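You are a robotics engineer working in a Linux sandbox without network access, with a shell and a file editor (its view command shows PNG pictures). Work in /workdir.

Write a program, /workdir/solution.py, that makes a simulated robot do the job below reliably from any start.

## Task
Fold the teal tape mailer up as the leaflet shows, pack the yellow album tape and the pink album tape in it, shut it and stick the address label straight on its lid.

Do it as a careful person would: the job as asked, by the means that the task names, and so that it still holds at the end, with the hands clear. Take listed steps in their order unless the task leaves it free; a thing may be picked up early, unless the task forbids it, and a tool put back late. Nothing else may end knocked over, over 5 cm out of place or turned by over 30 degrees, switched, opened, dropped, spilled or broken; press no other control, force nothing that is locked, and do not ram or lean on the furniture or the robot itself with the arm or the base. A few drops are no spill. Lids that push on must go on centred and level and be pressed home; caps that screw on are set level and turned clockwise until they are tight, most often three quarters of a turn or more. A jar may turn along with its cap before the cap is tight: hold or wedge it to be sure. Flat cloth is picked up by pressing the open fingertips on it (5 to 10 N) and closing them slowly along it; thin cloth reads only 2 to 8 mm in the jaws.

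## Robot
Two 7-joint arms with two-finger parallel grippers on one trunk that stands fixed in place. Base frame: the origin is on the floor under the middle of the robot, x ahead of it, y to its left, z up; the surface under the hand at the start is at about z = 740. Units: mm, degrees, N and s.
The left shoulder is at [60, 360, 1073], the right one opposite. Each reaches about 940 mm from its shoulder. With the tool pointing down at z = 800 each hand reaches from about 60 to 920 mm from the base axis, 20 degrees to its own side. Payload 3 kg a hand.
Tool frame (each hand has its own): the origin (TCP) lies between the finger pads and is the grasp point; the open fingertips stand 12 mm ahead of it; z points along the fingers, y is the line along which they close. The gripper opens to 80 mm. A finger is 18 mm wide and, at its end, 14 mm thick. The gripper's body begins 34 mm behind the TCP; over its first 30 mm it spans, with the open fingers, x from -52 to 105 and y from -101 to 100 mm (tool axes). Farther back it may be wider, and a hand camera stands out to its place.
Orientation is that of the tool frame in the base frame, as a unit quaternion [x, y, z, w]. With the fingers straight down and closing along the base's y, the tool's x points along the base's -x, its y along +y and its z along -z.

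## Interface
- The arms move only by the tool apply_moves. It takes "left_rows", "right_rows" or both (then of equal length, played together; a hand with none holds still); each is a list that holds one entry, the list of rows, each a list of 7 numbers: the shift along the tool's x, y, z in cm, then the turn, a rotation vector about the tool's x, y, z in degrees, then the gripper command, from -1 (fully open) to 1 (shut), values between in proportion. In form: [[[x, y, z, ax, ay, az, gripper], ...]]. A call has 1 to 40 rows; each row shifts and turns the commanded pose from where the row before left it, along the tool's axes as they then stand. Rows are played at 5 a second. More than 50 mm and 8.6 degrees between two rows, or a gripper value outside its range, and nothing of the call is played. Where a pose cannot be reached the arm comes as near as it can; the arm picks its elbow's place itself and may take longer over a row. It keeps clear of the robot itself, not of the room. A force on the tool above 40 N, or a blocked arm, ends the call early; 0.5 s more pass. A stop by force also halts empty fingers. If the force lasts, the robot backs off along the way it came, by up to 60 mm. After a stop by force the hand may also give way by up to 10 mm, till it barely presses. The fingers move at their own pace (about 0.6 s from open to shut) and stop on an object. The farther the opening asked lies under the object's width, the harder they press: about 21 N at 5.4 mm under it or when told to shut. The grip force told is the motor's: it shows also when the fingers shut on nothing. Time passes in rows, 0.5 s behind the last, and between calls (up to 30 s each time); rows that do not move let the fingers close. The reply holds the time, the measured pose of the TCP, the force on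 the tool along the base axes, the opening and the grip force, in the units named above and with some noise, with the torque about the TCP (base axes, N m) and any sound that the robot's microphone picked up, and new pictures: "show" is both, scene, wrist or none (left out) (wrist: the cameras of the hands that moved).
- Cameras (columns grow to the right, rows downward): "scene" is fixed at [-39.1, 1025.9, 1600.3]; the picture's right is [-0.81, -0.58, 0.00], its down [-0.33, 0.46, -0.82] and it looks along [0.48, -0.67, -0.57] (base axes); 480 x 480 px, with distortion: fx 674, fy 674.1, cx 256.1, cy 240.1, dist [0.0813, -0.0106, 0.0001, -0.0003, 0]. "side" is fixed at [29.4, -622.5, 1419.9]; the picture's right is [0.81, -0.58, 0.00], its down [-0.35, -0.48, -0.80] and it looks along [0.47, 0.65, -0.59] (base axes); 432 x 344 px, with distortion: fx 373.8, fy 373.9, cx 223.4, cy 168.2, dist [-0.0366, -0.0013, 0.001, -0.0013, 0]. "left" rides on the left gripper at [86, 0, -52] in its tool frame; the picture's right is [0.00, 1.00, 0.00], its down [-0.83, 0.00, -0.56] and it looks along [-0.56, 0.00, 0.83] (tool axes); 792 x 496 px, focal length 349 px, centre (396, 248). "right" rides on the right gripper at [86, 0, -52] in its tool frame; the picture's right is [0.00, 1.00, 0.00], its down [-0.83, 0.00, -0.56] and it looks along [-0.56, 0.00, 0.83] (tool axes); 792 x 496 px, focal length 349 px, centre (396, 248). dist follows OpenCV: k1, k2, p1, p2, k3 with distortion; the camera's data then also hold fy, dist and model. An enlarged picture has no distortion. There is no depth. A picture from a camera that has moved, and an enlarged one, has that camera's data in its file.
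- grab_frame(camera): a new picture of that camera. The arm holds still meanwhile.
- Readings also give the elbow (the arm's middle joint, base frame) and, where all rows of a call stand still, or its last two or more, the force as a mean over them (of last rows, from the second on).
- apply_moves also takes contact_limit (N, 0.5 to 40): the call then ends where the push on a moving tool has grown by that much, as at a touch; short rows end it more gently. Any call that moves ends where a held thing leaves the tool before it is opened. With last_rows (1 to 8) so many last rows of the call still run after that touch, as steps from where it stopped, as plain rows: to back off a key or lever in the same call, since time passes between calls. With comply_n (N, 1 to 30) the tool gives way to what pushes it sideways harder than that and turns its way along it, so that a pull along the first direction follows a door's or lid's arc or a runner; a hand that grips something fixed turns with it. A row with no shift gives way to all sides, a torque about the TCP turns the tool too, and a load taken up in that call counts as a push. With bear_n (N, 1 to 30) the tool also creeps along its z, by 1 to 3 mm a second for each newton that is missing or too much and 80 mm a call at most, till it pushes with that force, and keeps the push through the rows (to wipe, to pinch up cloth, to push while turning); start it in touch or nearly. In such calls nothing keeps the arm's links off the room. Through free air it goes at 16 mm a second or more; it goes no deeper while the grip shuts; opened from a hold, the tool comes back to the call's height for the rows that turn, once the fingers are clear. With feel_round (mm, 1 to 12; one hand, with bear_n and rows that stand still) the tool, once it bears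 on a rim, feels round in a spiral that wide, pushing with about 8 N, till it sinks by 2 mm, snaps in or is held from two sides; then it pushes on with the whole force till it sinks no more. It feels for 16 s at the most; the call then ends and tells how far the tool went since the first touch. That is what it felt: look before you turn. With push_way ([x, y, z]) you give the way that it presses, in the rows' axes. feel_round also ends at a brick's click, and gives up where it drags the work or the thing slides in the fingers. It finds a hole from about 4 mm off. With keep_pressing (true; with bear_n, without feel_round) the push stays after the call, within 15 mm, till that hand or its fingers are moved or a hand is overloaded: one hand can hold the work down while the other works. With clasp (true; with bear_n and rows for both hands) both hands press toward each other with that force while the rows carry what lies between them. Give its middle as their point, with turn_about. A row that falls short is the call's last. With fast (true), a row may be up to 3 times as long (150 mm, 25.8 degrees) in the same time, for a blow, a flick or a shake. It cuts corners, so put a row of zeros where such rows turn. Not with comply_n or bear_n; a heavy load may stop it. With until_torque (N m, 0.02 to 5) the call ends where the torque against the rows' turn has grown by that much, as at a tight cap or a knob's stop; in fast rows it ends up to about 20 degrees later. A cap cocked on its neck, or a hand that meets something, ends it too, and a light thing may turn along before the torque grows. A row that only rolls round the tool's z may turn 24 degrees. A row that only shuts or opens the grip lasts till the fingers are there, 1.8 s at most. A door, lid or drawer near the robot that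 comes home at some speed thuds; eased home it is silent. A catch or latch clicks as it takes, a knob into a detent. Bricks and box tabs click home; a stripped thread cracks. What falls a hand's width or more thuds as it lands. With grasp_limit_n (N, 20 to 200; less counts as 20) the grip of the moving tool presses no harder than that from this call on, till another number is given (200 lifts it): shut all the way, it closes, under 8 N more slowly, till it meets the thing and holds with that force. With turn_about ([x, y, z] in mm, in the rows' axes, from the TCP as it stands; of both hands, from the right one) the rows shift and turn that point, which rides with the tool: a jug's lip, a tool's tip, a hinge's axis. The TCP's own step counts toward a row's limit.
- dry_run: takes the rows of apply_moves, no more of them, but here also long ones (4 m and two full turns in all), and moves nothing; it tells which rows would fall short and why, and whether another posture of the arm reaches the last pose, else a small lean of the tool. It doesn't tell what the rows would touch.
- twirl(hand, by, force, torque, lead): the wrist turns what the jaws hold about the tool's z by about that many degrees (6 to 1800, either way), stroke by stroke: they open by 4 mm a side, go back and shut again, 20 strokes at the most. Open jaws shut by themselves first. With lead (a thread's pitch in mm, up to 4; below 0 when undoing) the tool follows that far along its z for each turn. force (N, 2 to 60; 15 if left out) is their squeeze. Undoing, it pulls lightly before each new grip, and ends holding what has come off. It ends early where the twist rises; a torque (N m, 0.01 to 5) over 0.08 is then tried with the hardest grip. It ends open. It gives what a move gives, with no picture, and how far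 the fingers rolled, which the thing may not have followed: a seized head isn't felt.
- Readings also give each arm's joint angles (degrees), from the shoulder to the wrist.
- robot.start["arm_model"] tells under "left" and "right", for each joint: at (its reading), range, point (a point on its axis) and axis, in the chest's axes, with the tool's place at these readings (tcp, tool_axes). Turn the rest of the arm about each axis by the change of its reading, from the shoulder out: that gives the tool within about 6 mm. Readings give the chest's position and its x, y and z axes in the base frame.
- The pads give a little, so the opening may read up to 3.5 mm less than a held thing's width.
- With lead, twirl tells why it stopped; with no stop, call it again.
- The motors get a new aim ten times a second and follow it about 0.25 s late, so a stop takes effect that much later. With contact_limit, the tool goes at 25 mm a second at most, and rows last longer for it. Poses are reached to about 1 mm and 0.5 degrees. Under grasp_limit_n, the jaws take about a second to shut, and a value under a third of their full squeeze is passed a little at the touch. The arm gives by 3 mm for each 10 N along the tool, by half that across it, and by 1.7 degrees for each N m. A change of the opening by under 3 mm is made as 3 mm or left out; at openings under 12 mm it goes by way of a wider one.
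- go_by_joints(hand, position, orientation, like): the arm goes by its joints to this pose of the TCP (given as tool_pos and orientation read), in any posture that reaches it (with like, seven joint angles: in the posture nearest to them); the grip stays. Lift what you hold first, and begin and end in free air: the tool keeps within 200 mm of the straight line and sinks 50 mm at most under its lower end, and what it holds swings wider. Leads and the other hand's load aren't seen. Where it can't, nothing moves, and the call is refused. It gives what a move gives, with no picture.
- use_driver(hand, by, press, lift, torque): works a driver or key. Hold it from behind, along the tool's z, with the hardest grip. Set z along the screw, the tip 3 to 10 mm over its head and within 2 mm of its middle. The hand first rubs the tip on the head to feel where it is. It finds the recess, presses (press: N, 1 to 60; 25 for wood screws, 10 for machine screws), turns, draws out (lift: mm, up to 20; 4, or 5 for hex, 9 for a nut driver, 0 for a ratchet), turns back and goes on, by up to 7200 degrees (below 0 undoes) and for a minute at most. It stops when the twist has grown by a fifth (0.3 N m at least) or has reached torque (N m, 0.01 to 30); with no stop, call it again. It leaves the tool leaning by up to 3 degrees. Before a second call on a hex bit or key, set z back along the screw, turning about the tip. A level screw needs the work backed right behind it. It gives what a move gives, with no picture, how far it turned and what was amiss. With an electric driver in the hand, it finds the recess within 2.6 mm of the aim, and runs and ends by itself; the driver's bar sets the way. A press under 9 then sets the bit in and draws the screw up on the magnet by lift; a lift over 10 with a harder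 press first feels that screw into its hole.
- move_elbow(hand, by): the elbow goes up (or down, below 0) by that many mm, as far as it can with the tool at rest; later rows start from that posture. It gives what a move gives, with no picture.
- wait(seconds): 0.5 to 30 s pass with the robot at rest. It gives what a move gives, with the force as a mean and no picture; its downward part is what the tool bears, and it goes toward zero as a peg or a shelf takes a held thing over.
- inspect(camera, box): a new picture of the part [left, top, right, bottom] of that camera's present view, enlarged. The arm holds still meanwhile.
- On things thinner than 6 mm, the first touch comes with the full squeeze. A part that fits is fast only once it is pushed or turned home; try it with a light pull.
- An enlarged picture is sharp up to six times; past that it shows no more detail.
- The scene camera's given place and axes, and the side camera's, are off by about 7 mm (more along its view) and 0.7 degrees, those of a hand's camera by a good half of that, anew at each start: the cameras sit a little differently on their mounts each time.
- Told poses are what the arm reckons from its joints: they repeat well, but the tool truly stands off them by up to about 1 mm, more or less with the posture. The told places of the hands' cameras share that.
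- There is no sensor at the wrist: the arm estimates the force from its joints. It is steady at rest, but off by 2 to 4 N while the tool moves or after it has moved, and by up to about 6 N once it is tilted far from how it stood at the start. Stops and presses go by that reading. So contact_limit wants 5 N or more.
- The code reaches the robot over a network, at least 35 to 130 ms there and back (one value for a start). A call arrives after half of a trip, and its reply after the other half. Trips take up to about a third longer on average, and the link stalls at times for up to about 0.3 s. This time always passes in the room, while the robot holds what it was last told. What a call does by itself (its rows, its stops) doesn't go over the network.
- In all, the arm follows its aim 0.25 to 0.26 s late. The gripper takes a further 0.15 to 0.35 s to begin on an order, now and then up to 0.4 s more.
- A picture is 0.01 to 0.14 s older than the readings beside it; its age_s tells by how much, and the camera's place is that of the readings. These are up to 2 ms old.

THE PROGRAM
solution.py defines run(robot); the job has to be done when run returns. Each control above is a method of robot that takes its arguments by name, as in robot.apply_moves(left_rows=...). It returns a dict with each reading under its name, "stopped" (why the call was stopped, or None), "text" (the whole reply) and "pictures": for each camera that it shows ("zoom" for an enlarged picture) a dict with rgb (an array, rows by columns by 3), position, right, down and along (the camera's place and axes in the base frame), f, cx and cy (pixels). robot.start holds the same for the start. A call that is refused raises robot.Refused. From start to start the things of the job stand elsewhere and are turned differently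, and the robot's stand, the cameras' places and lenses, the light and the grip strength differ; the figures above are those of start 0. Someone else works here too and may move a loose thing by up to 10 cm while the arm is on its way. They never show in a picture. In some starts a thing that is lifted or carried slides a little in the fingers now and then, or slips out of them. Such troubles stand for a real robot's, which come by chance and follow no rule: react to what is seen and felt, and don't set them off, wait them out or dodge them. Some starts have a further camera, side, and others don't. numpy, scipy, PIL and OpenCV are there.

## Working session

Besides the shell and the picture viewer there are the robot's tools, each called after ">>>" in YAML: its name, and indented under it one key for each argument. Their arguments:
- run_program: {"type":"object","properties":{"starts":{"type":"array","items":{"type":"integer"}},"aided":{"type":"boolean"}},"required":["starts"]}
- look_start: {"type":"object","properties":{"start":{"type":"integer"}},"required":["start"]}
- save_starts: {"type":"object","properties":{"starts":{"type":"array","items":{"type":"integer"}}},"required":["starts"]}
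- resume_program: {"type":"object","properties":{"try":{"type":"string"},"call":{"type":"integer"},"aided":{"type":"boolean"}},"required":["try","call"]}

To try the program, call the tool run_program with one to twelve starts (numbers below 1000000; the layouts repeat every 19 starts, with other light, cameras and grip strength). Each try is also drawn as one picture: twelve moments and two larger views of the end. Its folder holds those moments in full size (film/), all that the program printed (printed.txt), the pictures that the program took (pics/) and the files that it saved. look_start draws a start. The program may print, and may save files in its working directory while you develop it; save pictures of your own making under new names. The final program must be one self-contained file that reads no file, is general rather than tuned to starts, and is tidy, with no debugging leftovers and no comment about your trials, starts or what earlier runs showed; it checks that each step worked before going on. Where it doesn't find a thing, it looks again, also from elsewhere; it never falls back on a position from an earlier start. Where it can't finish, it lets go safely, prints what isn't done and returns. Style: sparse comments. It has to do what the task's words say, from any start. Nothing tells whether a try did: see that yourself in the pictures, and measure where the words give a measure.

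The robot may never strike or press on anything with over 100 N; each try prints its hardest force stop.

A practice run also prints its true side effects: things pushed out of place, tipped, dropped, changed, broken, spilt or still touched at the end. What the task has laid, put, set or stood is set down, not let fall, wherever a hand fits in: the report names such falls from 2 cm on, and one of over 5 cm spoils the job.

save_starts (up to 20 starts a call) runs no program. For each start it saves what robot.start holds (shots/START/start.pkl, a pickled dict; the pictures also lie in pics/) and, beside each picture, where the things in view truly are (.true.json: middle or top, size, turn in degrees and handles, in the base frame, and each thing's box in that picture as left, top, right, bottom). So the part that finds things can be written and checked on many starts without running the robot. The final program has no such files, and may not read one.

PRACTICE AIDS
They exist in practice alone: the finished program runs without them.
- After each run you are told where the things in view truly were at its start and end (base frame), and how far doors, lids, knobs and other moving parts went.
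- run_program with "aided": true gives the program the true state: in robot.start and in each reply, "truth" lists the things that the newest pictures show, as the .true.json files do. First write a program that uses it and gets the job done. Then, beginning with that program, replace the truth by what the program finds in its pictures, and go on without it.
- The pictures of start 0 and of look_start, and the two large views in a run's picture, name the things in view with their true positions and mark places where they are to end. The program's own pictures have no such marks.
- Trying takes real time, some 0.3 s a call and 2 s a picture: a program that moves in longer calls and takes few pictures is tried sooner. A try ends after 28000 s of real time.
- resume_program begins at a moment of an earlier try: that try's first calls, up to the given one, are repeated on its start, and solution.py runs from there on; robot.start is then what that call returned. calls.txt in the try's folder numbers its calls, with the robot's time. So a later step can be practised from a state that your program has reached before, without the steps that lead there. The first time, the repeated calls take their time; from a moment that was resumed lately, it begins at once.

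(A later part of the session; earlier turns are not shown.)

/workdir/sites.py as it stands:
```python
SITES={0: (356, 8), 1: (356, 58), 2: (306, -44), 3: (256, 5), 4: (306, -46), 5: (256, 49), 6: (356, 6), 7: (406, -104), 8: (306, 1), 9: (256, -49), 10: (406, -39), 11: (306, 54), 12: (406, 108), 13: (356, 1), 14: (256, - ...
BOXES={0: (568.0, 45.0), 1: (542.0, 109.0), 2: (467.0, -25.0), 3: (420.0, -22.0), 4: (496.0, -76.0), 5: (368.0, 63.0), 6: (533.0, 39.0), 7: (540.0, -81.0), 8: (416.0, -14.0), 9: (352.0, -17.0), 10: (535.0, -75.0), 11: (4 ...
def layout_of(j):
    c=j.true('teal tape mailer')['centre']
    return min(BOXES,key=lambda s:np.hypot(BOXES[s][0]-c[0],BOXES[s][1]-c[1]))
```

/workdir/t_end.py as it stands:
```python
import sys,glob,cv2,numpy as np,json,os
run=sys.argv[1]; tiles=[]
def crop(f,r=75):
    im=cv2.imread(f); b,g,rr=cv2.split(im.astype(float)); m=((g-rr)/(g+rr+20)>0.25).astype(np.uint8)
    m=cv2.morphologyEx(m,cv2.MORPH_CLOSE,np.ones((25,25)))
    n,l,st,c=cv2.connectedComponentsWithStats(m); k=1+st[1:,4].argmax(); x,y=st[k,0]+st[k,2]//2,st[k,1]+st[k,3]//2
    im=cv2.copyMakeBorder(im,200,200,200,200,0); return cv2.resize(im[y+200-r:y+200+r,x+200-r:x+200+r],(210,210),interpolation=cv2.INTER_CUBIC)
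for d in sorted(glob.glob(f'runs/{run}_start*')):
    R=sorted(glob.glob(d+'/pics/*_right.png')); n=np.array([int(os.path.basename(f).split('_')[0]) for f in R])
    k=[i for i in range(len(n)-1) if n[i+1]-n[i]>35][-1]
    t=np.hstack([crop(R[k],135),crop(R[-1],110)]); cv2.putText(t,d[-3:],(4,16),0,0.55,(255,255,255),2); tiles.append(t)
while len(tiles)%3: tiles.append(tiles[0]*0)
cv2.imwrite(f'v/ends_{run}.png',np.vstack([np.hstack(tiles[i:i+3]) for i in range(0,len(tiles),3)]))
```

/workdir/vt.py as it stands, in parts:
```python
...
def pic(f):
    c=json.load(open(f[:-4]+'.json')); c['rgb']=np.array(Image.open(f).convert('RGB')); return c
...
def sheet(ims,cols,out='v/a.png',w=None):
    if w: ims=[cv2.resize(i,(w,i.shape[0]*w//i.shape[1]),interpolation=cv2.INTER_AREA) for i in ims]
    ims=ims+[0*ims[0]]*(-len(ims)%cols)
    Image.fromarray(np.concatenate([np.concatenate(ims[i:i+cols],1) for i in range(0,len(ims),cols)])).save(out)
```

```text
truly, parts that move: teal tape mailer left lid wing turns from 90 (shut) to 0 (open) degrees: 0 at the start, -4.1 to 166.4 on the way, 96.4 at the end; teal tape mailer tuck flap turns from 90 (shut) to 0 (open) degrees: -0 at the start, -1.4 to 107.4 on the way, 88.1 at the end; teal tape mailer lid turns from 90 (shut) to 0 (open) degrees: -0 at the start, -4.7 to 91.5 on the way, 91.5 at the end; teal tape mailer left back ear turns from 90 (shut) to 0 (open) degrees: 0 at the start, 0 to 129.6 on the way, 89.5 at the end; teal tape mailer back wall turns from 90 (shut) to 0 (open) degrees: -0 at the start, -0 to 136.5 on the way, 90.9 at the end; teal tape mailer right lid wing turns from 90 (shut) to 0 (open) degrees: 0 at the start, -0.5 to 168.8 on the way, 97.7 at the end; teal tape mailer right inner wall turns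 from 90 (shut) to 0 (open) degrees: 0 at the start, 0 to 119.9 on the way, 97 at the end; teal tape mailer left inner wall turns from 90 (shut) to 0 (open) degrees: 0 at the start, 0 to 113.6 on the way, 97.3 at the end
The mailer is folded, packed, shut and labelled.

start 275: the program ran to its end; ended at 523 s after 227 calls; force stops 0; side effects: none; picture: runs/151_start275/film.png
truly, at the start (base frame, mm): teal tape mailer middle [352.0, -17.0, 741.0], turned -101.0 degrees; yellow album tape middle [461.0, -409.0, 783.0], turned 2.0 degrees; teal tape mailer inside top [355.0, -18.0, 743.0], turned -101.0 degrees; pink album tape middle [458.0, -339.0, 783.0], turned 2.0 degrees; address label middle [395.0, 273.0, 815.0], turned -90.0 degrees; pickup leaflet middle [676.0, -420.0, 873.0], turned 90.0 degrees; power tube middle [485.0, -557.0, 794.0], turned -90.0 degrees; preamp tube middle [420.0, -557.0, 780.0], turned -90.0 degrees; rectifier tube middle [485.0, -615.0, 788.0], turned -90.0 degrees; tape holder middle [460.0, -374.0, 751.0], turned 2.0 degrees; teal tape mailer left outer wall middle [375.0, 99.0, 741.0], turned to -0.0 degrees (shut 90.0, open 0.0); teal tape mailer left back ear middle [457.0, 74.0, 741.0], turned to 0.0 degrees (shut 90.0, open 0.0); teal tape mailer left wall top middle [382.0, 133.0, 741.0], turned to 0.0 degrees (shut 90.0, open 0.0); preamp tube middle [420.0, -615.0, 780.0], turned -90.0 degrees; teal tape mailer back wall middle [437.0, -34.0, 741.0], turned to -0.0 degrees (shut 90.0, open 0.0); teal tape mailer left inner wall middle [388.0, 165.0, 741.0], turned to 0.0 degrees (shut 90.0, open 0.0)
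truly, at the end (base frame, mm): teal tape mailer middle [421.0, -46.0, 741.0], turned -90.0 degrees; yellow album tape middle [441.0, -45.0, 751.0], turned 90.0 degrees; teal tape mailer inside top [425.0, -46.0, 743.0], turned -90.0 degrees; pink album tape middle [441.0, -44.0, 768.0], turned 90.0 degrees; address label middle [419.0, -62.0, 802.0], turned -90.0 degrees; label feeder middle [433.0, 273.0, 777.0], turned -90.0 degrees; teal tape mailer right wall top middle [422.0, -131.0, 803.0], turned to 85.7 degrees (shut 90.0, open 0.0); teal tape mailer left wall top middle [421.0, 40.0, 803.0], turned to 82.0 degrees (shut 90.0, open 0.0); teal tape mailer right outer wall middle [422.0, -134.0, 772.0], turned to 89.6 degrees (shut 90.0, open 0.0); teal tape mailer left outer wall middle [421.0, 43.0, 772.0], turned to 89.6 degrees (shut 90.0, open 0.0); teal tape mailer right lid wing middle [423.0, -120.0, 778.0], turned to 97.8 degrees (shut 90.0, open 0.0); teal tape mailer right front ear middle [390.0, -131.0, 771.0], turned to 89.5 degrees (shut 90.0, open 0.0); teal tape mailer left lid wing middle [422.0, 28.0, 778.0], turned to 98.3 degrees (shut 90.0, open 0.0); teal tape mailer right inner wall middle [422.0, -127.0, 773.0], turned to 93.6 degrees (shut 90.0, open 0.0); teal tape mailer left inner wall middle [421.0, 36.0, 773.0], turned to 97.3 degrees (shut 90.0, open 0.0); teal tape mailer left front ear middle [389.0, 39.0, 771.0], turned to 89.5 degrees (shut 90.0, open 0.0)
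truly, parts that move: teal tape mailer left outer wall turns from 90 (shut) to 0 (open) degrees: -0 at the start, -0.1 to 90.4 on the way, 89.6 at the end; teal tape mailer left back ear turns from 90 (shut) to 0 (open) degrees: 0 at the start, 0 to 129 on the way, 89.5 at the end; teal tape mailer left wall top turns from 90 (shut) to 0 (open) degrees: 0 at the start, 0 to 99 on the way, 82 at the end; teal tape mailer back wall turns from 90 (shut) to 0 (open) degrees: -0 at the start, -0 to 136.2 on the way, 90.9 at the end; teal tape mailer left inner wall turns from 90 (shut) to 0 (open) degrees: 0 at the start, 0 to 112.4 on the way, 97.3 at the end; teal tape mailer right inner wall turns from 90 (shut) to 0 (open) degrees: 0 at the start, 0 to 119.7 on the way, 93.6 at the end; teal tape mailer right back ear turns from 90 (shut) to 0 (open) degrees: 0 at the start, -0.1 to 132.4 on the way, 89.5 at the end; teal tape mailer right wall top turns from 90 (shut) to 0 (open) degrees: 0 at the start, 0 to 85.9 on the way, 85.7 at the end
The mailer is folded, packed, shut and labelled.

start 276: the program ran to its end; ended at 525 s after 235 calls; force stops 0; side effects: none; picture: runs/151_start276/film.png
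truly, at the start (base frame, mm): teal tape mailer middle [535.0, -75.0, 741.0], turned -73.0 degrees; yellow album tape middle [633.0, -379.0, 783.0], turned 94.0 degrees; teal tape mailer inside top [539.0, -74.0, 743.0], turned -73.0 degrees; pink album tape middle [563.0, -385.0, 783.0], turned 94.0 degrees; address label middle [546.0, 353.0, 815.0], turned -122.0 degrees; label feeder middle [578.0, 333.0, 777.0], turned -122.0 degrees; teal tape mailer left back ear middle [586.0, 55.0, 741.0], turned to 0.0 degrees (shut 90.0, open 0.0); teal tape mailer left inner wall middle [482.0, 103.0, 741.0], turned to 0.0 degrees (shut 90.0, open 0.0); teal tape mailer left lid wing middle [672.0, 70.0, 741.0], turned to 0.0 degrees (shut 90.0, open 0.0); teal tape mailer left wall top middle [491.0, 71.0, 741.0], turned to 0.0 degrees (shut 90.0, open 0.0); preamp tube middle [570.0, -557.0, 780.0], turned -90.0 degrees; power tube middle [635.0, -557.0, 794.0], turned -90.0 degrees; tape holder middle [598.0, -382.0, 751.0], turned 94.0 degrees; teal tape mailer left outer wall middle [501.0, 39.0, 741.0], turned to -0.0 degrees (shut 90.0, open 0.0); preamp tube middle [570.0, -615.0, 780.0], turned -90.0 degrees; rectifier tube middle [635.0, -615.0, 788.0], turned -90.0 degrees
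truly, at the end (base frame, mm): teal tape mailer middle [477.0, -39.0, 741.0], turned -91.0 degrees; yellow album tape middle [497.0, -40.0, 751.0], turned 89.0 degrees; teal tape mailer inside top [481.0, -39.0, 743.0], turned -91.0 degrees; pink album tape middle [496.0, -40.0, 768.0], turned 89.0 degrees; address label middle [478.0, -59.0, 802.0], turned -91.0 degrees; teal tape mailer left wall top middle [478.0, 46.0, 803.0], turned to 81.3 degrees (shut 90.0, open 0.0); teal tape mailer right wall top middle [476.0, -124.0, 803.0], turned to 82.5 degrees (shut 90.0, open 0.0); teal tape mailer left front ear middle [446.0, 47.0, 771.0], turned to 89.5 degrees (shut 90.0, open 0.0); teal tape mailer left outer wall middle [478.0, 50.0, 772.0], turned to 89.6 degrees (shut 90.0, open 0.0); teal tape mailer left lid wing middle [479.0, 35.0, 778.0], turned to 97.9 degrees (shut 90.0, open 0.0); teal tape mailer left inner wall middle [478.0, 43.0, 774.0], turned to 98.0 degrees (shut 90.0, open 0.0); teal tape mailer right front ear middle [444.0, -124.0, 771.0], turned to 89.5 degrees (shut 90.0, open 0.0); teal tape mailer right outer wall middle [476.0, -127.0, 772.0], turned to 89.6 degrees (shut 90.0, open 0.0); teal tape mailer right lid wing middle [477.0, -114.0, 778.0], turned to 94.6 degrees (shut 90.0, open 0.0); teal tape mailer right inner wall middle [476.0, -120.0, 773.0], turned to 96.7 degrees (shut 90.0, open 0.0); teal tape mailer left back ear middle [509.0, 46.0, 770.0], turned to 89.5 degrees (shut 90.0, open 0.0)
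truly, parts that move: teal tape mailer left back ear turns from 90 (shut) to 0 (open) degrees: 0 at the start, 0 to 131.4 on the way, 89.5 at the end; teal tape mailer left inner wall turns from 90 (shut) to 0 (open) degrees: 0 at the start, 0 to 119.2 on the way, 98 at the end; teal tape mailer left lid wing turns from 90 (shut) to 0 (open) degrees: 0 at the start, -4.9 to 172 on the way, 97.9 at the end; teal tape mailer left wall top turns from 90 (shut) to 0 (open) degrees: 0 at the start, 0 to 99.1 on the way, 81.3 at the end; teal tape mailer left outer wall turns from 90 (shut) to 0 (open) degrees: -0 at the start, -0.1 to 90.4 on the way, 89.6 at the end; teal tape mailer right front ear turns from 90 (shut) to 0 (open) degrees: -0 at the start, -0 to 143.4 on the way, 89.5 at the end; teal tape mailer front wall turns from 90 (shut) to 0 (open) degrees: 0 at the start, -30.8 to 92.4 on the way, 89.3 at the end; teal tape mailer right outer wall turns from 90 (shut) to 0 (open) degrees: -0 at the start, -0.8 to 100.7 on the way, 89.6 at the end
The mailer is folded, packed, shut and labelled.

start 277: the program ran to its end; ended at 518 s after 239 calls; force stops 0; side effects: none; picture: runs/151_start277/film.png
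truly, at the start (base frame, mm): teal tape mailer middle [433.0, 53.0, 741.0], turned -90.0 degrees; yellow album tape middle [542.0, -268.0, 783.0], turned 139.0 degrees; teal tape mailer inside top [437.0, 53.0, 743.0], turned -90.0 degrees; pink album tape middle [496.0, -321.0, 783.0], turned 139.0 degrees; address label middle [489.0, 433.0, 815.0], turned -112.0 degrees; pickup leaflet middle [726.0, -320.0, 873.0], turned 90.0 degrees; tape holder middle [519.0, -294.0, 751.0], turned 139.0 degrees; teal tape mailer right inner wall middle [433.0, -133.0, 741.0], turned to 0.0 degrees (shut 90.0, open 0.0); teal tape mailer right back ear middle [519.0, -57.0, 741.0], turned to 0.0 degrees (shut 90.0, open 0.0); teal tape mailer right lid wing middle [606.0, -47.0, 741.0], turned to 0.0 degrees (shut 90.0, open 0.0); teal tape mailer right wall top middle [433.0, -100.0, 741.0], turned to 0.0 degrees (shut 90.0, open 0.0); teal tape mailer left wall top middle [434.0, 206.0, 741.0], turned to 0.0 degrees (shut 90.0, open 0.0); teal tape mailer left back ear middle [519.0, 162.0, 741.0], turned to 0.0 degrees (shut 90.0, open 0.0); teal tape mailer left inner wall middle [434.0, 239.0, 741.0], turned to 0.0 degrees (shut 90.0, open 0.0); teal tape mailer left outer wall middle [434.0, 172.0, 741.0], turned to -0.0 degrees (shut 90.0, open 0.0); power tube middle [535.0, -457.0, 794.0], turned -90.0 degrees
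truly, at the end (base frame, mm): teal tape mailer middle [440.0, 22.0, 741.0], turned -90.0 degrees; yellow album tape middle [460.0, 24.0, 751.0], turned 90.0 degrees; teal tape mailer inside top [444.0, 22.0, 743.0], turned -90.0 degrees; pink album tape middle [459.0, 23.0, 768.0], turned 90.0 degrees; address label middle [439.0, 3.0, 802.0], turned -90.0 degrees; teal tape mailer right wall top middle [440.0, -63.0, 803.0], turned to 79.6 degrees (shut 90.0, open 0.0); teal tape mailer right front ear middle [408.0, -63.0, 771.0], turned to 89.5 degrees (shut 90.0, open 0.0); teal tape mailer right outer wall middle [440.0, -66.0, 772.0], turned to 89.6 degrees (shut 90.0, open 0.0); teal tape mailer right lid wing middle [441.0, -52.0, 778.0], turned to 97.4 degrees (shut 90.0, open 0.0); teal tape mailer left wall top middle [440.0, 107.0, 803.0], turned to 88.2 degrees (shut 90.0, open 0.0); teal tape mailer right inner wall middle [440.0, -59.0, 774.0], turned to 99.6 degrees (shut 90.0, open 0.0); teal tape mailer right back ear middle [471.0, -63.0, 770.0], turned to 89.5 degrees (shut 90.0, open 0.0); teal tape mailer lid middle [441.0, 22.0, 800.0], turned to 91.5 degrees (shut 90.0, open 0.0); label feeder middle [524.0, 418.0, 777.0], turned -112.0 degrees; teal tape mailer left outer wall middle [440.0, 111.0, 772.0], turned to 89.5 degrees (shut 90.0, open 0.0); teal tape mailer left front ear middle [408.0, 107.0, 771.0], turned to 89.5 degrees (shut 90.0, open 0.0)
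truly, parts that move: teal tape mailer right inner wall turns from 90 (shut) to 0 (open) degrees: 0 at the start, 0 to 119.8 on the way, 99.6 at the end; teal tape mailer right back ear turns from 90 (shut) to 0 (open) degrees: 0 at the start, -0.1 to 131.1 on the way, 89.5 at the end; teal tape mailer right lid wing turns from 90 (shut) to 0 (open) degrees: 0 at the start, -0.1 to 167.8 on the way, 97.4 at the end; teal tape mailer right wall top turns from 90 (shut) to 0 (open) degrees: 0 at the start, 0 to 80 on the way, 79.6 at the end; teal tape mailer left wall top turns from 90 (shut) to 0 (open) degrees: 0 at the start, 0 to 99 on the way, 88.2 at the end; teal tape mailer left back ear turns from 90 (shut) to 0 (open) degrees: 0 at the start, 0 to 131.1 on the way, 89.5 at the end; teal tape mailer left inner wall turns from 90 (shut) to 0 (open) degrees: 0 at the start, 0 to 113.8 on the way, 91.1 at the end; teal tape mailer left outer wall turns from 90 (shut) to 0 (open) degrees: -0 at the start, -0.1 to 90.4 on the way, 89.5 at the end
The mailer is folded, packed, shut and labelled.

start 278: the program ran to its end; ended at 519 s after 224 calls; force stops 0; side effects: none; picture: runs/151_start278/film.png
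truly, at the start (base frame, mm): teal tape mailer middle [551.0, 123.0, 741.0], turned -100.0 degrees; yellow album tape middle [571.0, -224.0, 783.0], turned -109.0 degrees; teal tape mailer inside top [554.0, 123.0, 743.0], turned -100.0 degrees; pink album tape middle [637.0, -247.0, 783.0], turned -109.0 degrees; address label middle [545.0, 454.0, 815.0], turned -82.0 degrees; tape holder middle [604.0, -236.0, 751.0], turned -109.0 degrees; power tube middle [635.0, -407.0, 794.0], turned -90.0 degrees; preamp tube middle [570.0, -407.0, 780.0], turned -90.0 degrees; pickup leaflet middle [826.0, -270.0, 873.0], turned 90.0 degrees; teal tape mailer right inner wall middle [518.0, -60.0, 741.0], turned to 0.0 degrees (shut 90.0, open 0.0); rectifier tube middle [635.0, -465.0, 788.0], turned -90.0 degrees; preamp tube middle [570.0, -465.0, 780.0], turned -90.0 degrees; teal tape mailer right wall top middle [524.0, -27.0, 741.0], turned to 0.0 degrees (shut 90.0, open 0.0); label feeder middle [583.0, 459.0, 777.0], turned -82.0 degrees; teal tape mailer right back ear middle [615.0, 0.0, 741.0], turned to 0.0 degrees (shut 90.0, open 0.0); teal tape mailer left inner wall middle [583.0, 307.0, 741.0], turned to 0.0 degrees (shut 90.0, open 0.0)
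truly, at the end (base frame, mm): teal tape mailer middle [476.0, 68.0, 741.0], turned -90.0 degrees; yellow album tape middle [495.0, 67.0, 751.0], turned -90.0 degrees; teal tape mailer inside top [480.0, 68.0, 743.0], turned -90.0 degrees; pink album tape middle [495.0, 67.0, 768.0], turned -90.0 degrees; address label middle [478.0, 48.0, 802.0], turned -90.0 degrees; teal tape mailer right wall top middle [476.0, -18.0, 803.0], turned to 81.8 degrees (shut 90.0, open 0.0); teal tape mailer right front ear middle [444.0, -17.0, 771.0], turned to 89.5 degrees (shut 90.0, open 0.0); teal tape mailer right outer wall middle [476.0, -21.0, 772.0], turned to 89.6 degrees (shut 90.0, open 0.0); teal tape mailer right lid wing middle [477.0, -6.0, 778.0], turned to 99.7 degrees (shut 90.0, open 0.0); teal tape mailer right inner wall middle [476.0, -14.0, 773.0], turned to 97.4 degrees (shut 90.0, open 0.0); teal tape mailer left wall top middle [476.0, 153.0, 803.0], turned to 83.2 degrees (shut 90.0, open 0.0); teal tape mailer right back ear middle [507.0, -18.0, 770.0], turned to 89.5 degrees (shut 90.0, open 0.0); teal tape mailer lid middle [476.0, 68.0, 800.0], turned to 91.5 degrees (shut 90.0, open 0.0); teal tape mailer left front ear middle [444.0, 153.0, 771.0], turned to 89.5 degrees (shut 90.0, open 0.0); teal tape mailer left outer wall middle [476.0, 156.0, 772.0], turned to 89.6 degrees (shut 90.0, open 0.0); teal tape mailer left inner wall middle [476.0, 149.0, 773.0], turned to 96.1 degrees (shut 90.0, open 0.0)
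truly, parts that move: teal tape mailer right inner wall turns from 90 (shut) to 0 (open) degrees: 0 at the start, 0 to 120.3 on the way, 97.4 at the end; teal tape mailer right wall top turns from 90 (shut) to 0 (open) degrees: 0 at the start, 0 to 82 on the way, 81.8 at the end; teal tape mailer right back ear turns from 90 (shut) to 0 (open) degrees: 0 at the start, -0.1 to 130.3 on the way, 89.5 at the end; teal tape mailer left inner wall turns from 90 (shut) to 0 (open) degrees: 0 at the start, 0 to 119.1 on the way, 96.1 at the end; teal tape mailer left wall top turns from 90 (shut) to 0 (open) degrees: 0 at the start, 0 to 99 on the way, 83.2 at the end; teal tape mailer left outer wall turns from 90 (shut) to 0 (open) degrees: -0 at the start, -0 to 90.4 on the way, 89.6 at the end; teal tape mailer left front ear turns from 90 (shut) to 0 (open) degrees: -0 at the start, -0 to 152.6 on the way, 89.5 at the end; teal tape mailer left back ear turns from 90 (shut) to 0 (open) degrees: 0 at the start, 0 to 132.4 on the way, 89.5 at the end
The mailer is folded, packed, shut and labelled.

start 279: the program ran to its end; ended at 544 s after 254 calls; force stops 0; side effects: none; picture: runs/151_start279/film.png
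truly, at the start (base frame, mm): teal tape mailer middle [436.0, 10.0, 741.0], turned -91.0 degrees; yellow album tape middle [579.0, -417.0, 783.0], turned 18.0 degrees; teal tape mailer inside top [440.0, 10.0, 743.0], turned -91.0 degrees; pink album tape middle [557.0, -350.0, 783.0], turned 18.0 degrees; address label middle [460.0, 348.0, 815.0], turned -95.0 degrees; teal tape mailer left back ear middle [523.0, 118.0, 741.0], turned to 0.0 degrees (shut 90.0, open 0.0); teal tape mailer left lid wing middle [611.0, 106.0, 741.0], turned to 0.0 degrees (shut 90.0, open 0.0); tape holder middle [568.0, -384.0, 751.0], turned 18.0 degrees; teal tape mailer back wall middle [523.0, 8.0, 741.0], turned to -0.0 degrees (shut 90.0, open 0.0); teal tape mailer lid middle [608.0, 7.0, 741.0], turned to -0.0 degrees (shut 90.0, open 0.0); teal tape mailer left outer wall middle [438.0, 129.0, 741.0], turned to -0.0 degrees (shut 90.0, open 0.0); power tube middle [585.0, -507.0, 794.0], turned -90.0 degrees; teal tape mailer left wall top middle [438.0, 162.0, 741.0], turned to 0.0 degrees (shut 90.0, open 0.0); teal tape mailer right inner wall middle [433.0, -176.0, 741.0], turned to 0.0 degrees (shut 90.0, open 0.0); preamp tube middle [520.0, -507.0, 780.0], turned -90.0 degrees; teal tape mailer left inner wall middle [439.0, 196.0, 741.0], turned to 0.0 degrees (shut 90.0, open 0.0)
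truly, at the end (base frame, mm): teal tape mailer middle [438.0, 3.0, 741.0], turned -90.0 degrees; yellow album tape middle [457.0, 3.0, 751.0], turned 90.0 degrees; teal tape mailer inside top [442.0, 3.0, 743.0], turned -90.0 degrees; pink album tape middle [457.0, 4.0, 768.0], turned 90.0 degrees; address label middle [439.0, -14.0, 802.0], turned -90.0 degrees; teal tape mailer right wall top middle [438.0, -82.0, 803.0], turned to 86.3 degrees (shut 90.0, open 0.0); teal tape mailer left wall top middle [437.0, 89.0, 803.0], turned to 83.1 degrees (shut 90.0, open 0.0); label feeder middle [497.0, 344.0, 777.0], turned -95.0 degrees; teal tape mailer right outer wall middle [438.0, -85.0, 772.0], turned to 89.6 degrees (shut 90.0, open 0.0); teal tape mailer right front ear middle [406.0, -82.0, 771.0], turned to 89.5 degrees (shut 90.0, open 0.0); teal tape mailer left outer wall middle [437.0, 92.0, 772.0], turned to 89.6 degrees (shut 90.0, open 0.0); teal tape mailer left front ear middle [405.0, 88.0, 771.0], turned to 89.5 degrees (shut 90.0, open 0.0); teal tape mailer right lid wing middle [439.0, -70.0, 778.0], turned to 98.7 degrees (shut 90.0, open 0.0); teal tape mailer right inner wall middle [438.0, -78.0, 773.0], turned to 93.0 degrees (shut 90.0, open 0.0); teal tape mailer left lid wing middle [438.0, 77.0, 778.0], turned to 98.5 degrees (shut 90.0, open 0.0); teal tape mailer left inner wall middle [437.0, 85.0, 773.0], turned to 96.2 degrees (shut 90.0, open 0.0)
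truly, parts that move: teal tape mailer left back ear turns from 90 (shut) to 0 (open) degrees: 0 at the start, 0 to 131.8 on the way, 89.5 at the end; teal tape mailer left lid wing turns from 90 (shut) to 0 (open) degrees: 0 at the start, -4.4 to 169.5 on the way, 98.5 at the end; teal tape mailer back wall turns from 90 (shut) to 0 (open) degrees: -0 at the start, -0 to 136.6 on the way, 90.9 at the end; teal tape mailer lid turns from 90 (shut) to 0 (open) degrees: -0 at the start, -4.2 to 91.5 on the way, 91.5 at the end; teal tape mailer left outer wall turns from 90 (shut) to 0 (open) degrees: -0 at the start, -0.1 to 90.4 on the way, 89.6 at the end; teal tape mailer left wall top turns from 90 (shut) to 0 (open) degrees: 0 at the start, 0 to 99.1 on the way, 83.1 at the end; teal tape mailer right inner wall turns from 90 (shut) to 0 (open) degrees: 0 at the start, 0 to 120 on the way, 93 at the end; teal tape mailer left inner wall turns from 90 (shut) to 0 (open) degrees: 0 at the start, 0 to 113.8 on the way, 96.2 at the end
The mailer is folded, packed, shut and labelled.

start 280: the program ran to its end; ended at 523 s after 226 calls; force stops 0; side effects: none; picture: runs/151_start280/film.png
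truly, at the start (base frame, mm): teal tape mailer middle [408.0, -47.0, 741.0], turned -116.0 degrees; yellow album tape middle [348.0, -454.0, 783.0], turned -178.0 degrees; teal tape mailer inside top [411.0, -49.0, 743.0], turned -116.0 degrees; pink album tape middle [351.0, -524.0, 783.0], turned -178.0 degrees; address label middle [405.0, 247.0, 815.0], turned -102.0 degrees; blue pole magnet middle [815.0, 28.0, 759.0], turned 90.0 degrees; blue pole magnet middle [815.0, 55.0, 759.0], turned 90.0 degrees; red pole magnet middle [815.0, 1.0, 759.0], turned 90.0 degrees; red pole magnet middle [815.0, 82.0, 759.0], turned 90.0 degrees; teal tape mailer left lid wing middle [607.0, -35.0, 741.0], turned to 0.0 degrees (shut 90.0, open 0.0); blue pole magnet middle [815.0, 109.0, 759.0], turned 90.0 degrees; tape holder middle [350.0, -489.0, 751.0], turned -178.0 degrees; magnet block middle [835.0, 55.0, 748.0], turned 90.0 degrees; blue pole magnet middle [855.0, 28.0, 759.0], turned 90.0 degrees; red pole magnet middle [855.0, 55.0, 759.0], turned 90.0 degrees; red pole magnet middle [855.0, 1.0, 759.0], turned 90.0 degrees
truly, at the end (base frame, mm): teal tape mailer middle [417.0, -43.0, 741.0], turned -90.0 degrees; yellow album tape middle [437.0, -42.0, 751.0], turned -90.0 degrees; teal tape mailer inside top [421.0, -43.0, 743.0], turned -90.0 degrees; pink album tape middle [437.0, -42.0, 768.0], turned -90.0 degrees; address label middle [417.0, -61.0, 802.0], turned -90.0 degrees; teal tape mailer left wall top middle [417.0, 42.0, 803.0], turned to 85.1 degrees (shut 90.0, open 0.0); teal tape mailer left lid wing middle [418.0, 31.0, 778.0], turned to 97.8 degrees (shut 90.0, open 0.0); teal tape mailer left outer wall middle [417.0, 45.0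, 772.0], turned to 89.6 degrees (shut 90.0, open 0.0); label feeder middle [442.0, 239.0, 777.0], turned -102.0 degrees; teal tape mailer left inner wall middle [417.0, 38.0, 773.0], turned to 94.2 degrees (shut 90.0, open 0.0); teal tape mailer left front ear middle [385.0, 42.0, 771.0], turned to 89.5 degrees (shut 90.0, open 0.0); teal tape mailer left back ear middle [448.0, 42.0, 770.0], turned to 89.5 degrees (shut 90.0, open 0.0); teal tape mailer lid middle [418.0, -43.0, 800.0], turned to 91.5 degrees (shut 90.0, open 0.0); teal tape mailer right wall top middle [418.0, -128.0, 803.0], turned to 84.8 degrees (shut 90.0, open 0.0); teal tape mailer front wall middle [361.0, -43.0, 772.0], turned to 89.3 degrees (shut 90.0, open 0.0); teal tape mailer tuck flap middle [364.0, -43.0, 771.0], turned to 88.1 degrees (shut 90.0, open 0.0)
truly, parts that move: teal tape mailer left lid wing turns from 90 (shut) to 0 (open) degrees: 0 at the start, -3.8 to 168.7 on the way, 97.8 at the end; teal tape mailer right back ear turns from 90 (shut) to 0 (open) degrees: 0 at the start, -0.2 to 133.8 on the way, 89.5 at the end; teal tape mailer right inner wall turns from 90 (shut) to 0 (open) degrees: 0 at the start, 0 to 119.7 on the way, 94.5 at the end; teal tape mailer right wall top turns from 90 (shut) to 0 (open) degrees: 0 at the start, 0 to 85 on the way, 84.8 at the end; teal tape mailer right outer wall turns from 90 (shut) to 0 (open) degrees: -0 at the start, -0.7 to 100.5 on the way, 89.6 at the end; teal tape mailer right lid wing turns from 90 (shut) to 0 (open) degrees: 0 at the start, -0.5 to 167.2 on the way, 97 at the end; teal tape mailer left front ear turns from 90 (shut) to 0 (open) degrees: -0 at the start, -0 to 152.9 on the way, 89.5 at the end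; teal tape mailer left inner wall turns from 90 (shut) to 0 (open) degrees: 0 at the start, 0 to 113.2 on the way, 94.2 at the end
The mailer is folded, packed, shut and labelled.

start 281: the program ran to its end; ended at 539 s after 228 calls; force stops 0; side effects: none; picture: runs/151_start281/film.png
truly, at the start (base frame, mm): teal tape mailer middle [386.0, -57.0, 741.0], turned -97.0 degrees; yellow album tape middle [417.0, -445.0, 783.0], turned 135.0 degrees; teal tape mailer inside top [390.0, -57.0, 743.0], turned -97.0 degrees; pink album tape middle [367.0, -494.0, 783.0], turned 135.0 degrees; address label middle [274.0, 281.0, 815.0], turned -69.0 degrees; tape holder middle [392.0, -470.0, 751.0], turned 135.0 degrees; pickup leaflet middle [626.0, -470.0, 873.0], turned 90.0 degrees; power tube middle [435.0, -607.0, 794.0], turned -90.0 degrees; preamp tube middle [370.0, -607.0, 780.0], turned -90.0 degrees; teal tape mailer right inner wall middle [364.0, -241.0, 741.0], turned to 0.0 degrees (shut 90.0, open 0.0); rectifier tube middle [435.0, -665.0, 788.0], turned -90.0 degrees; preamp tube middle [370.0, -665.0, 780.0], turned -90.0 degrees; teal tape mailer right wall top middle [368.0, -208.0, 741.0], turned to 0.0 degrees (shut 90.0, open 0.0); teal tape mailer left outer wall middle [401.0, 61.0, 741.0], turned to -0.0 degrees (shut 90.0, open 0.0); teal tape mailer left wall top middle [405.0, 95.0, 741.0], turned to 0.0 degrees (shut 90.0, open 0.0); teal tape mailer left back ear middle [485.0, 42.0, 741.0], turned to 0.0 degrees (shut 90.0, open 0.0)
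truly, at the end (base frame, mm): teal tape mailer middle [368.0, -42.0, 741.0], turned -90.0 degrees; teal tape mailer inside top [372.0, -42.0, 743.0], turned -90.0 degrees; address label middle [367.0, -60.0, 802.0], turned -89.0 degrees; teal tape mailer left wall top middle [367.0, 43.0, 803.0], turned to 84.4 degrees (shut 90.0, open 0.0); teal tape mailer left lid wing middle [368.0, 32.0, 778.0], turned to 98.1 degrees (shut 90.0, open 0.0); teal tape mailer left outer wall middle [367.0, 46.0, 772.0], turned to 89.6 degrees (shut 90.0, open 0.0); teal tape mailer left back ear middle [398.0, 43.0, 770.0], turned to 89.5 degrees (shut 90.0, open 0.0); teal tape mailer left inner wall middle [367.0, 39.0, 773.0], turned to 94.9 degrees (shut 90.0, open 0.0); teal tape mailer left front ear middle [335.0, 43.0, 771.0], turned to 89.5 degrees (shut 90.0, open 0.0); teal tape mailer lid middle [368.0, -42.0, 800.0], turned to 91.5 degrees (shut 90.0, open 0.0); teal tape mailer right wall top middle [368.0, -127.0, 803.0], turned to 87.3 degrees (shut 90.0, open 0.0); mailer leaflet middle [595.0, 274.0, 873.0], turned -88.0 degrees; label feeder middle [309.0, 294.0, 777.0], turned -69.0 degrees; teal tape mailer back wall middle [424.0, -42.0, 772.0], turned to 90.9 degrees (shut 90.0, open 0.0); tape holder middle [392.0, -470.0, 751.0], turned 135.0 degrees; teal tape mailer tuck flap middle [314.0, -43.0, 771.0], turned to 88.1 degrees (shut 90.0, open 0.0)
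truly, parts that move: teal tape mailer right inner wall turns from 90 (shut) to 0 (open) degrees: 0 at the start, 0 to 120.2 on the way, 92 at the end; teal tape mailer right wall top turns from 90 (shut) to 0 (open) degrees: 0 at the start, 0 to 87.7 on the way, 87.3 at the end; teal tape mailer left outer wall turns from 90 (shut) to 0 (open) degrees: -0 at the start, -0.1 to 90.4 on the way, 89.6 at the end; teal tape mailer left wall top turns from 90 (shut) to 0 (open) degrees: 0 at the start, 0 to 99 on the way, 84.4 at the end; teal tape mailer left back ear turns from 90 (shut) to 0 (open) degrees: 0 at the start, 0 to 131.3 on the way, 89.5 at the end; teal tape mailer left inner wall turns from 90 (shut) to 0 (open) degrees: 0 at the start, 0 to 117.8 on the way, 94.9 at the end; teal tape mailer left front ear turns from 90 (shut) to 0 (open) degrees: -0 at the start, -1.1 to 152.3 on the way, 89.5 at the end; teal tape mailer back wall turns from 90 (shut) to 0 (open) degrees: -0 at the start, -0 to 136.2 on the way, 90.9 at the end
The mailer is folded, packed, shut and labelled.
```

```bash
cd /workdir && cmp solution.py old/final_151.py && cmp solution.py runs/151_start281/solution.py && echo "solution.py is the one that ran"; python3 t_end.py 151; ls runs/151_start272/pics | grep png | tr '\n' ' '; echo; ls runs/151_start281/pics | grep png | tr '\n' ' '; echo; ls runs/151_start274/pics | grep png | tr '\n' ' '
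```

```text
solution.py is the one that ran
000_left.png 000_right.png 000_scene.png 000_side.png 006_left.png 007_right.png 012_left.png 013_right.png 016_left.png 017_right.png 022_left.png 023_right.png 026_left.png 027_right.png 052_left.png 131_right.png 132_left.png 133_right.png 134_left.png 135_right.png 137_right.png 144_left.png 145_right.png 152_right.png 153_left.png 154_right.png 163_right.png 164_left.png 165_right.png 166_left.png 167_right.png 169_right.png 181_left.png 182_right.png 183_right.png 184_right.png 185_left.png 187_right.png 189_right.png 195_left.png 196_right.png 203_right.png 204_left.png 205_right.png 248_left.png 249_right.png 250_left.png 251_right.png 252_left.png 253_right.png 257_left.png 269_right.png 283_left.png 284_right.png 285_left.png 286_right.png 
000_left.png 000_right.png 000_scene.png 000_side.png 006_left.png 007_right.png 012_left.png 013_right.png 016_left.png 017_right.png 022_left.png 023_right.png 026_left.png 027_right.png 052_left.png 134_right.png 135_left.png 136_right.png 137_left.png 139_right.png 141_right.png 148_left.png 149_right.png 156_right.png 157_left.png 158_right.png 167_right.png 168_left.png 169_right.png 170_left.png 171_right.png 173_right.png 180_left.png 181_right.png 187_right.png 188_left.png 189_right.png 233_left.png 234_right.png 235_left.png 236_right.png 237_left.png 238_right.png 243_right.png 255_left.png 269_left.png 270_right.png 271_left.png 272_right.png 
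000_left.png 000_right.png 000_scene.png 000_side.png 006_left.png 007_right.png 012_left.png 013_right.png 016_left.png 017_right.png 022_left.png 023_right.png 026_left.png 027_right.png 052_left.png 129_right.png 130_left.png 131_right.png 132_left.png 133_right.png 136_right.png 142_left.png 143_right.png 150_right.png 151_left.png 152_right.png 161_right.png 162_left.png 163_right.png 164_left.png 165_right.png 168_right.png 174_left.png 175_right.png 182_right.png 183_left.png 184_right.png 227_left.png 228_right.png 229_left.png 230_right.png 231_left.png 232_right.png 238_right.png 250_left.png 263_left.png 264_right.png 265_left.png 266_right.png 
```

View /workdir/v/ends_151.png

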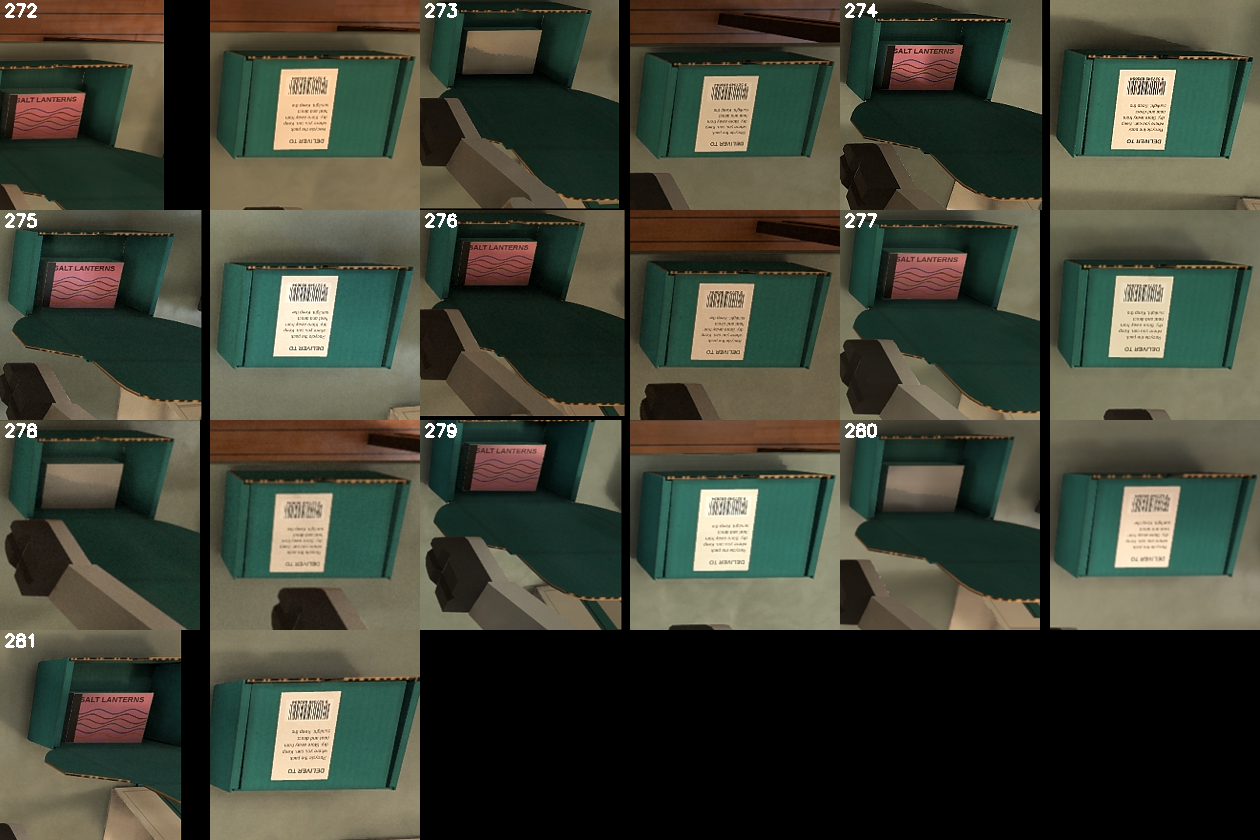

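```bash
cd /workdir && cat > t_last.py <<'E'
from vt import *
ims=[]
for s,n in((281,'156'),(281,'189'),(272,'169'),(272,'184')):
    im=pic(f'runs/151_start{s}/pics/{n}_right.png')['rgb'].copy(); cv2.putText(im,f'{s}/{n}',(8,30),0,1,(255,255,0),2); ims.append(im)
sheet(ims,2,w=560)
E
python3 t_last.py; echo "--- leftovers:"; grep -n -i -E "open\(|pickle|truth|MOCK|#D|\.tell\(|\.seen\(|\.mark\(|debug|trial|runs/" solution.py; echo "--- imports/prints:"; grep -n -E "^import|^from|print\(" solution.py; echo "--- comments:"; grep -n "#" solution.py | cut -c1-160; python3 -c "import ast;ast.parse(open('solution.py').read());print('parses')"
```

```text
--- leftovers:
--- imports/prints:
1:import re
2:from contextlib import suppress
4:import cv2
5:import numpy as np
6:from scipy.optimize import least_squares
7:from scipy.spatial import ConvexHull
8:from scipy.spatial.transform import Rotation
469:                print(f'Trying again: {trouble}.')
1249:            print(f'Stopped: {trouble}. Not done:', ', '.join(name for name, _ in steps[done:]) + '.')
1251:    print('The mailer is folded, packed, shut and labelled.')
--- comments:
228:# ---- seeing
299:    before = None  # an earlier view, whose edges count against those of this one
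476:    # ---- finding things
524:    # ---- front and back wall
567:        for z in (0, 1.1, 2):  # the table's edge may be in the way
663:    # ---- ears and side walls
777:            self.arms.heard = ''  # a new squeeze draws the tabs out again
821:    # ---- tapes
991:            if fallen and self.slots and self.on_holder(fallen):  # it is hemmed in until the other tape is gone
1021:    # ---- wings, tuck flap and lid
1089:        for tuck in (114, 118, 122):  # a tuck flap that is not bent enough lands on the front wall
1120:    # ---- label
parses
```

View /workdir/v/a.png

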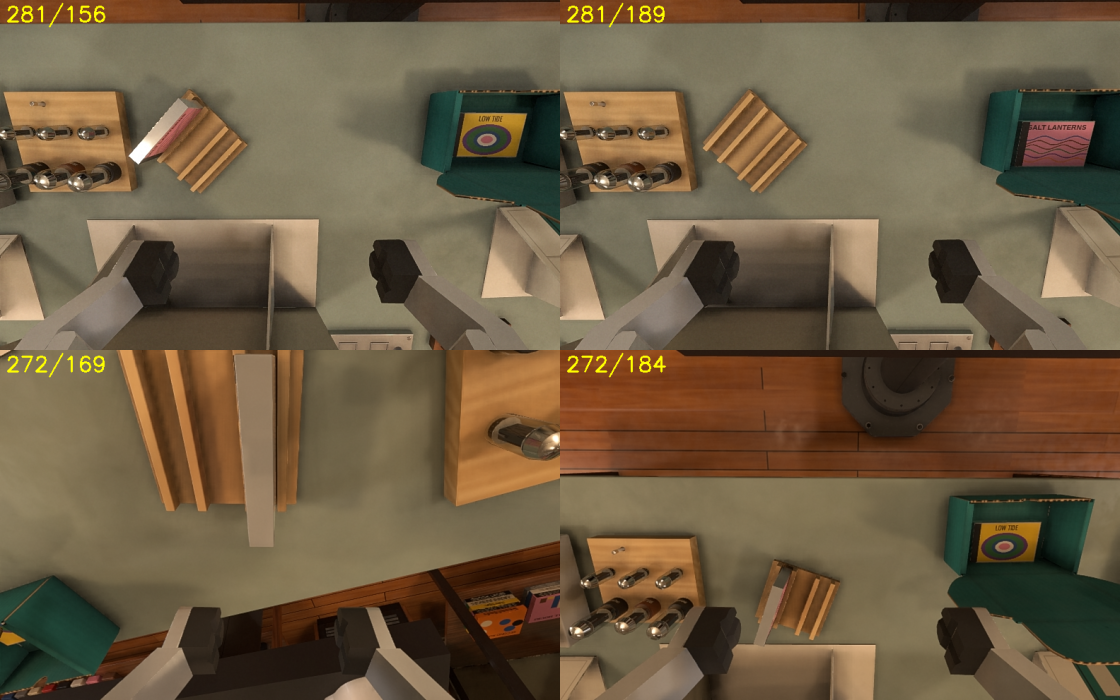

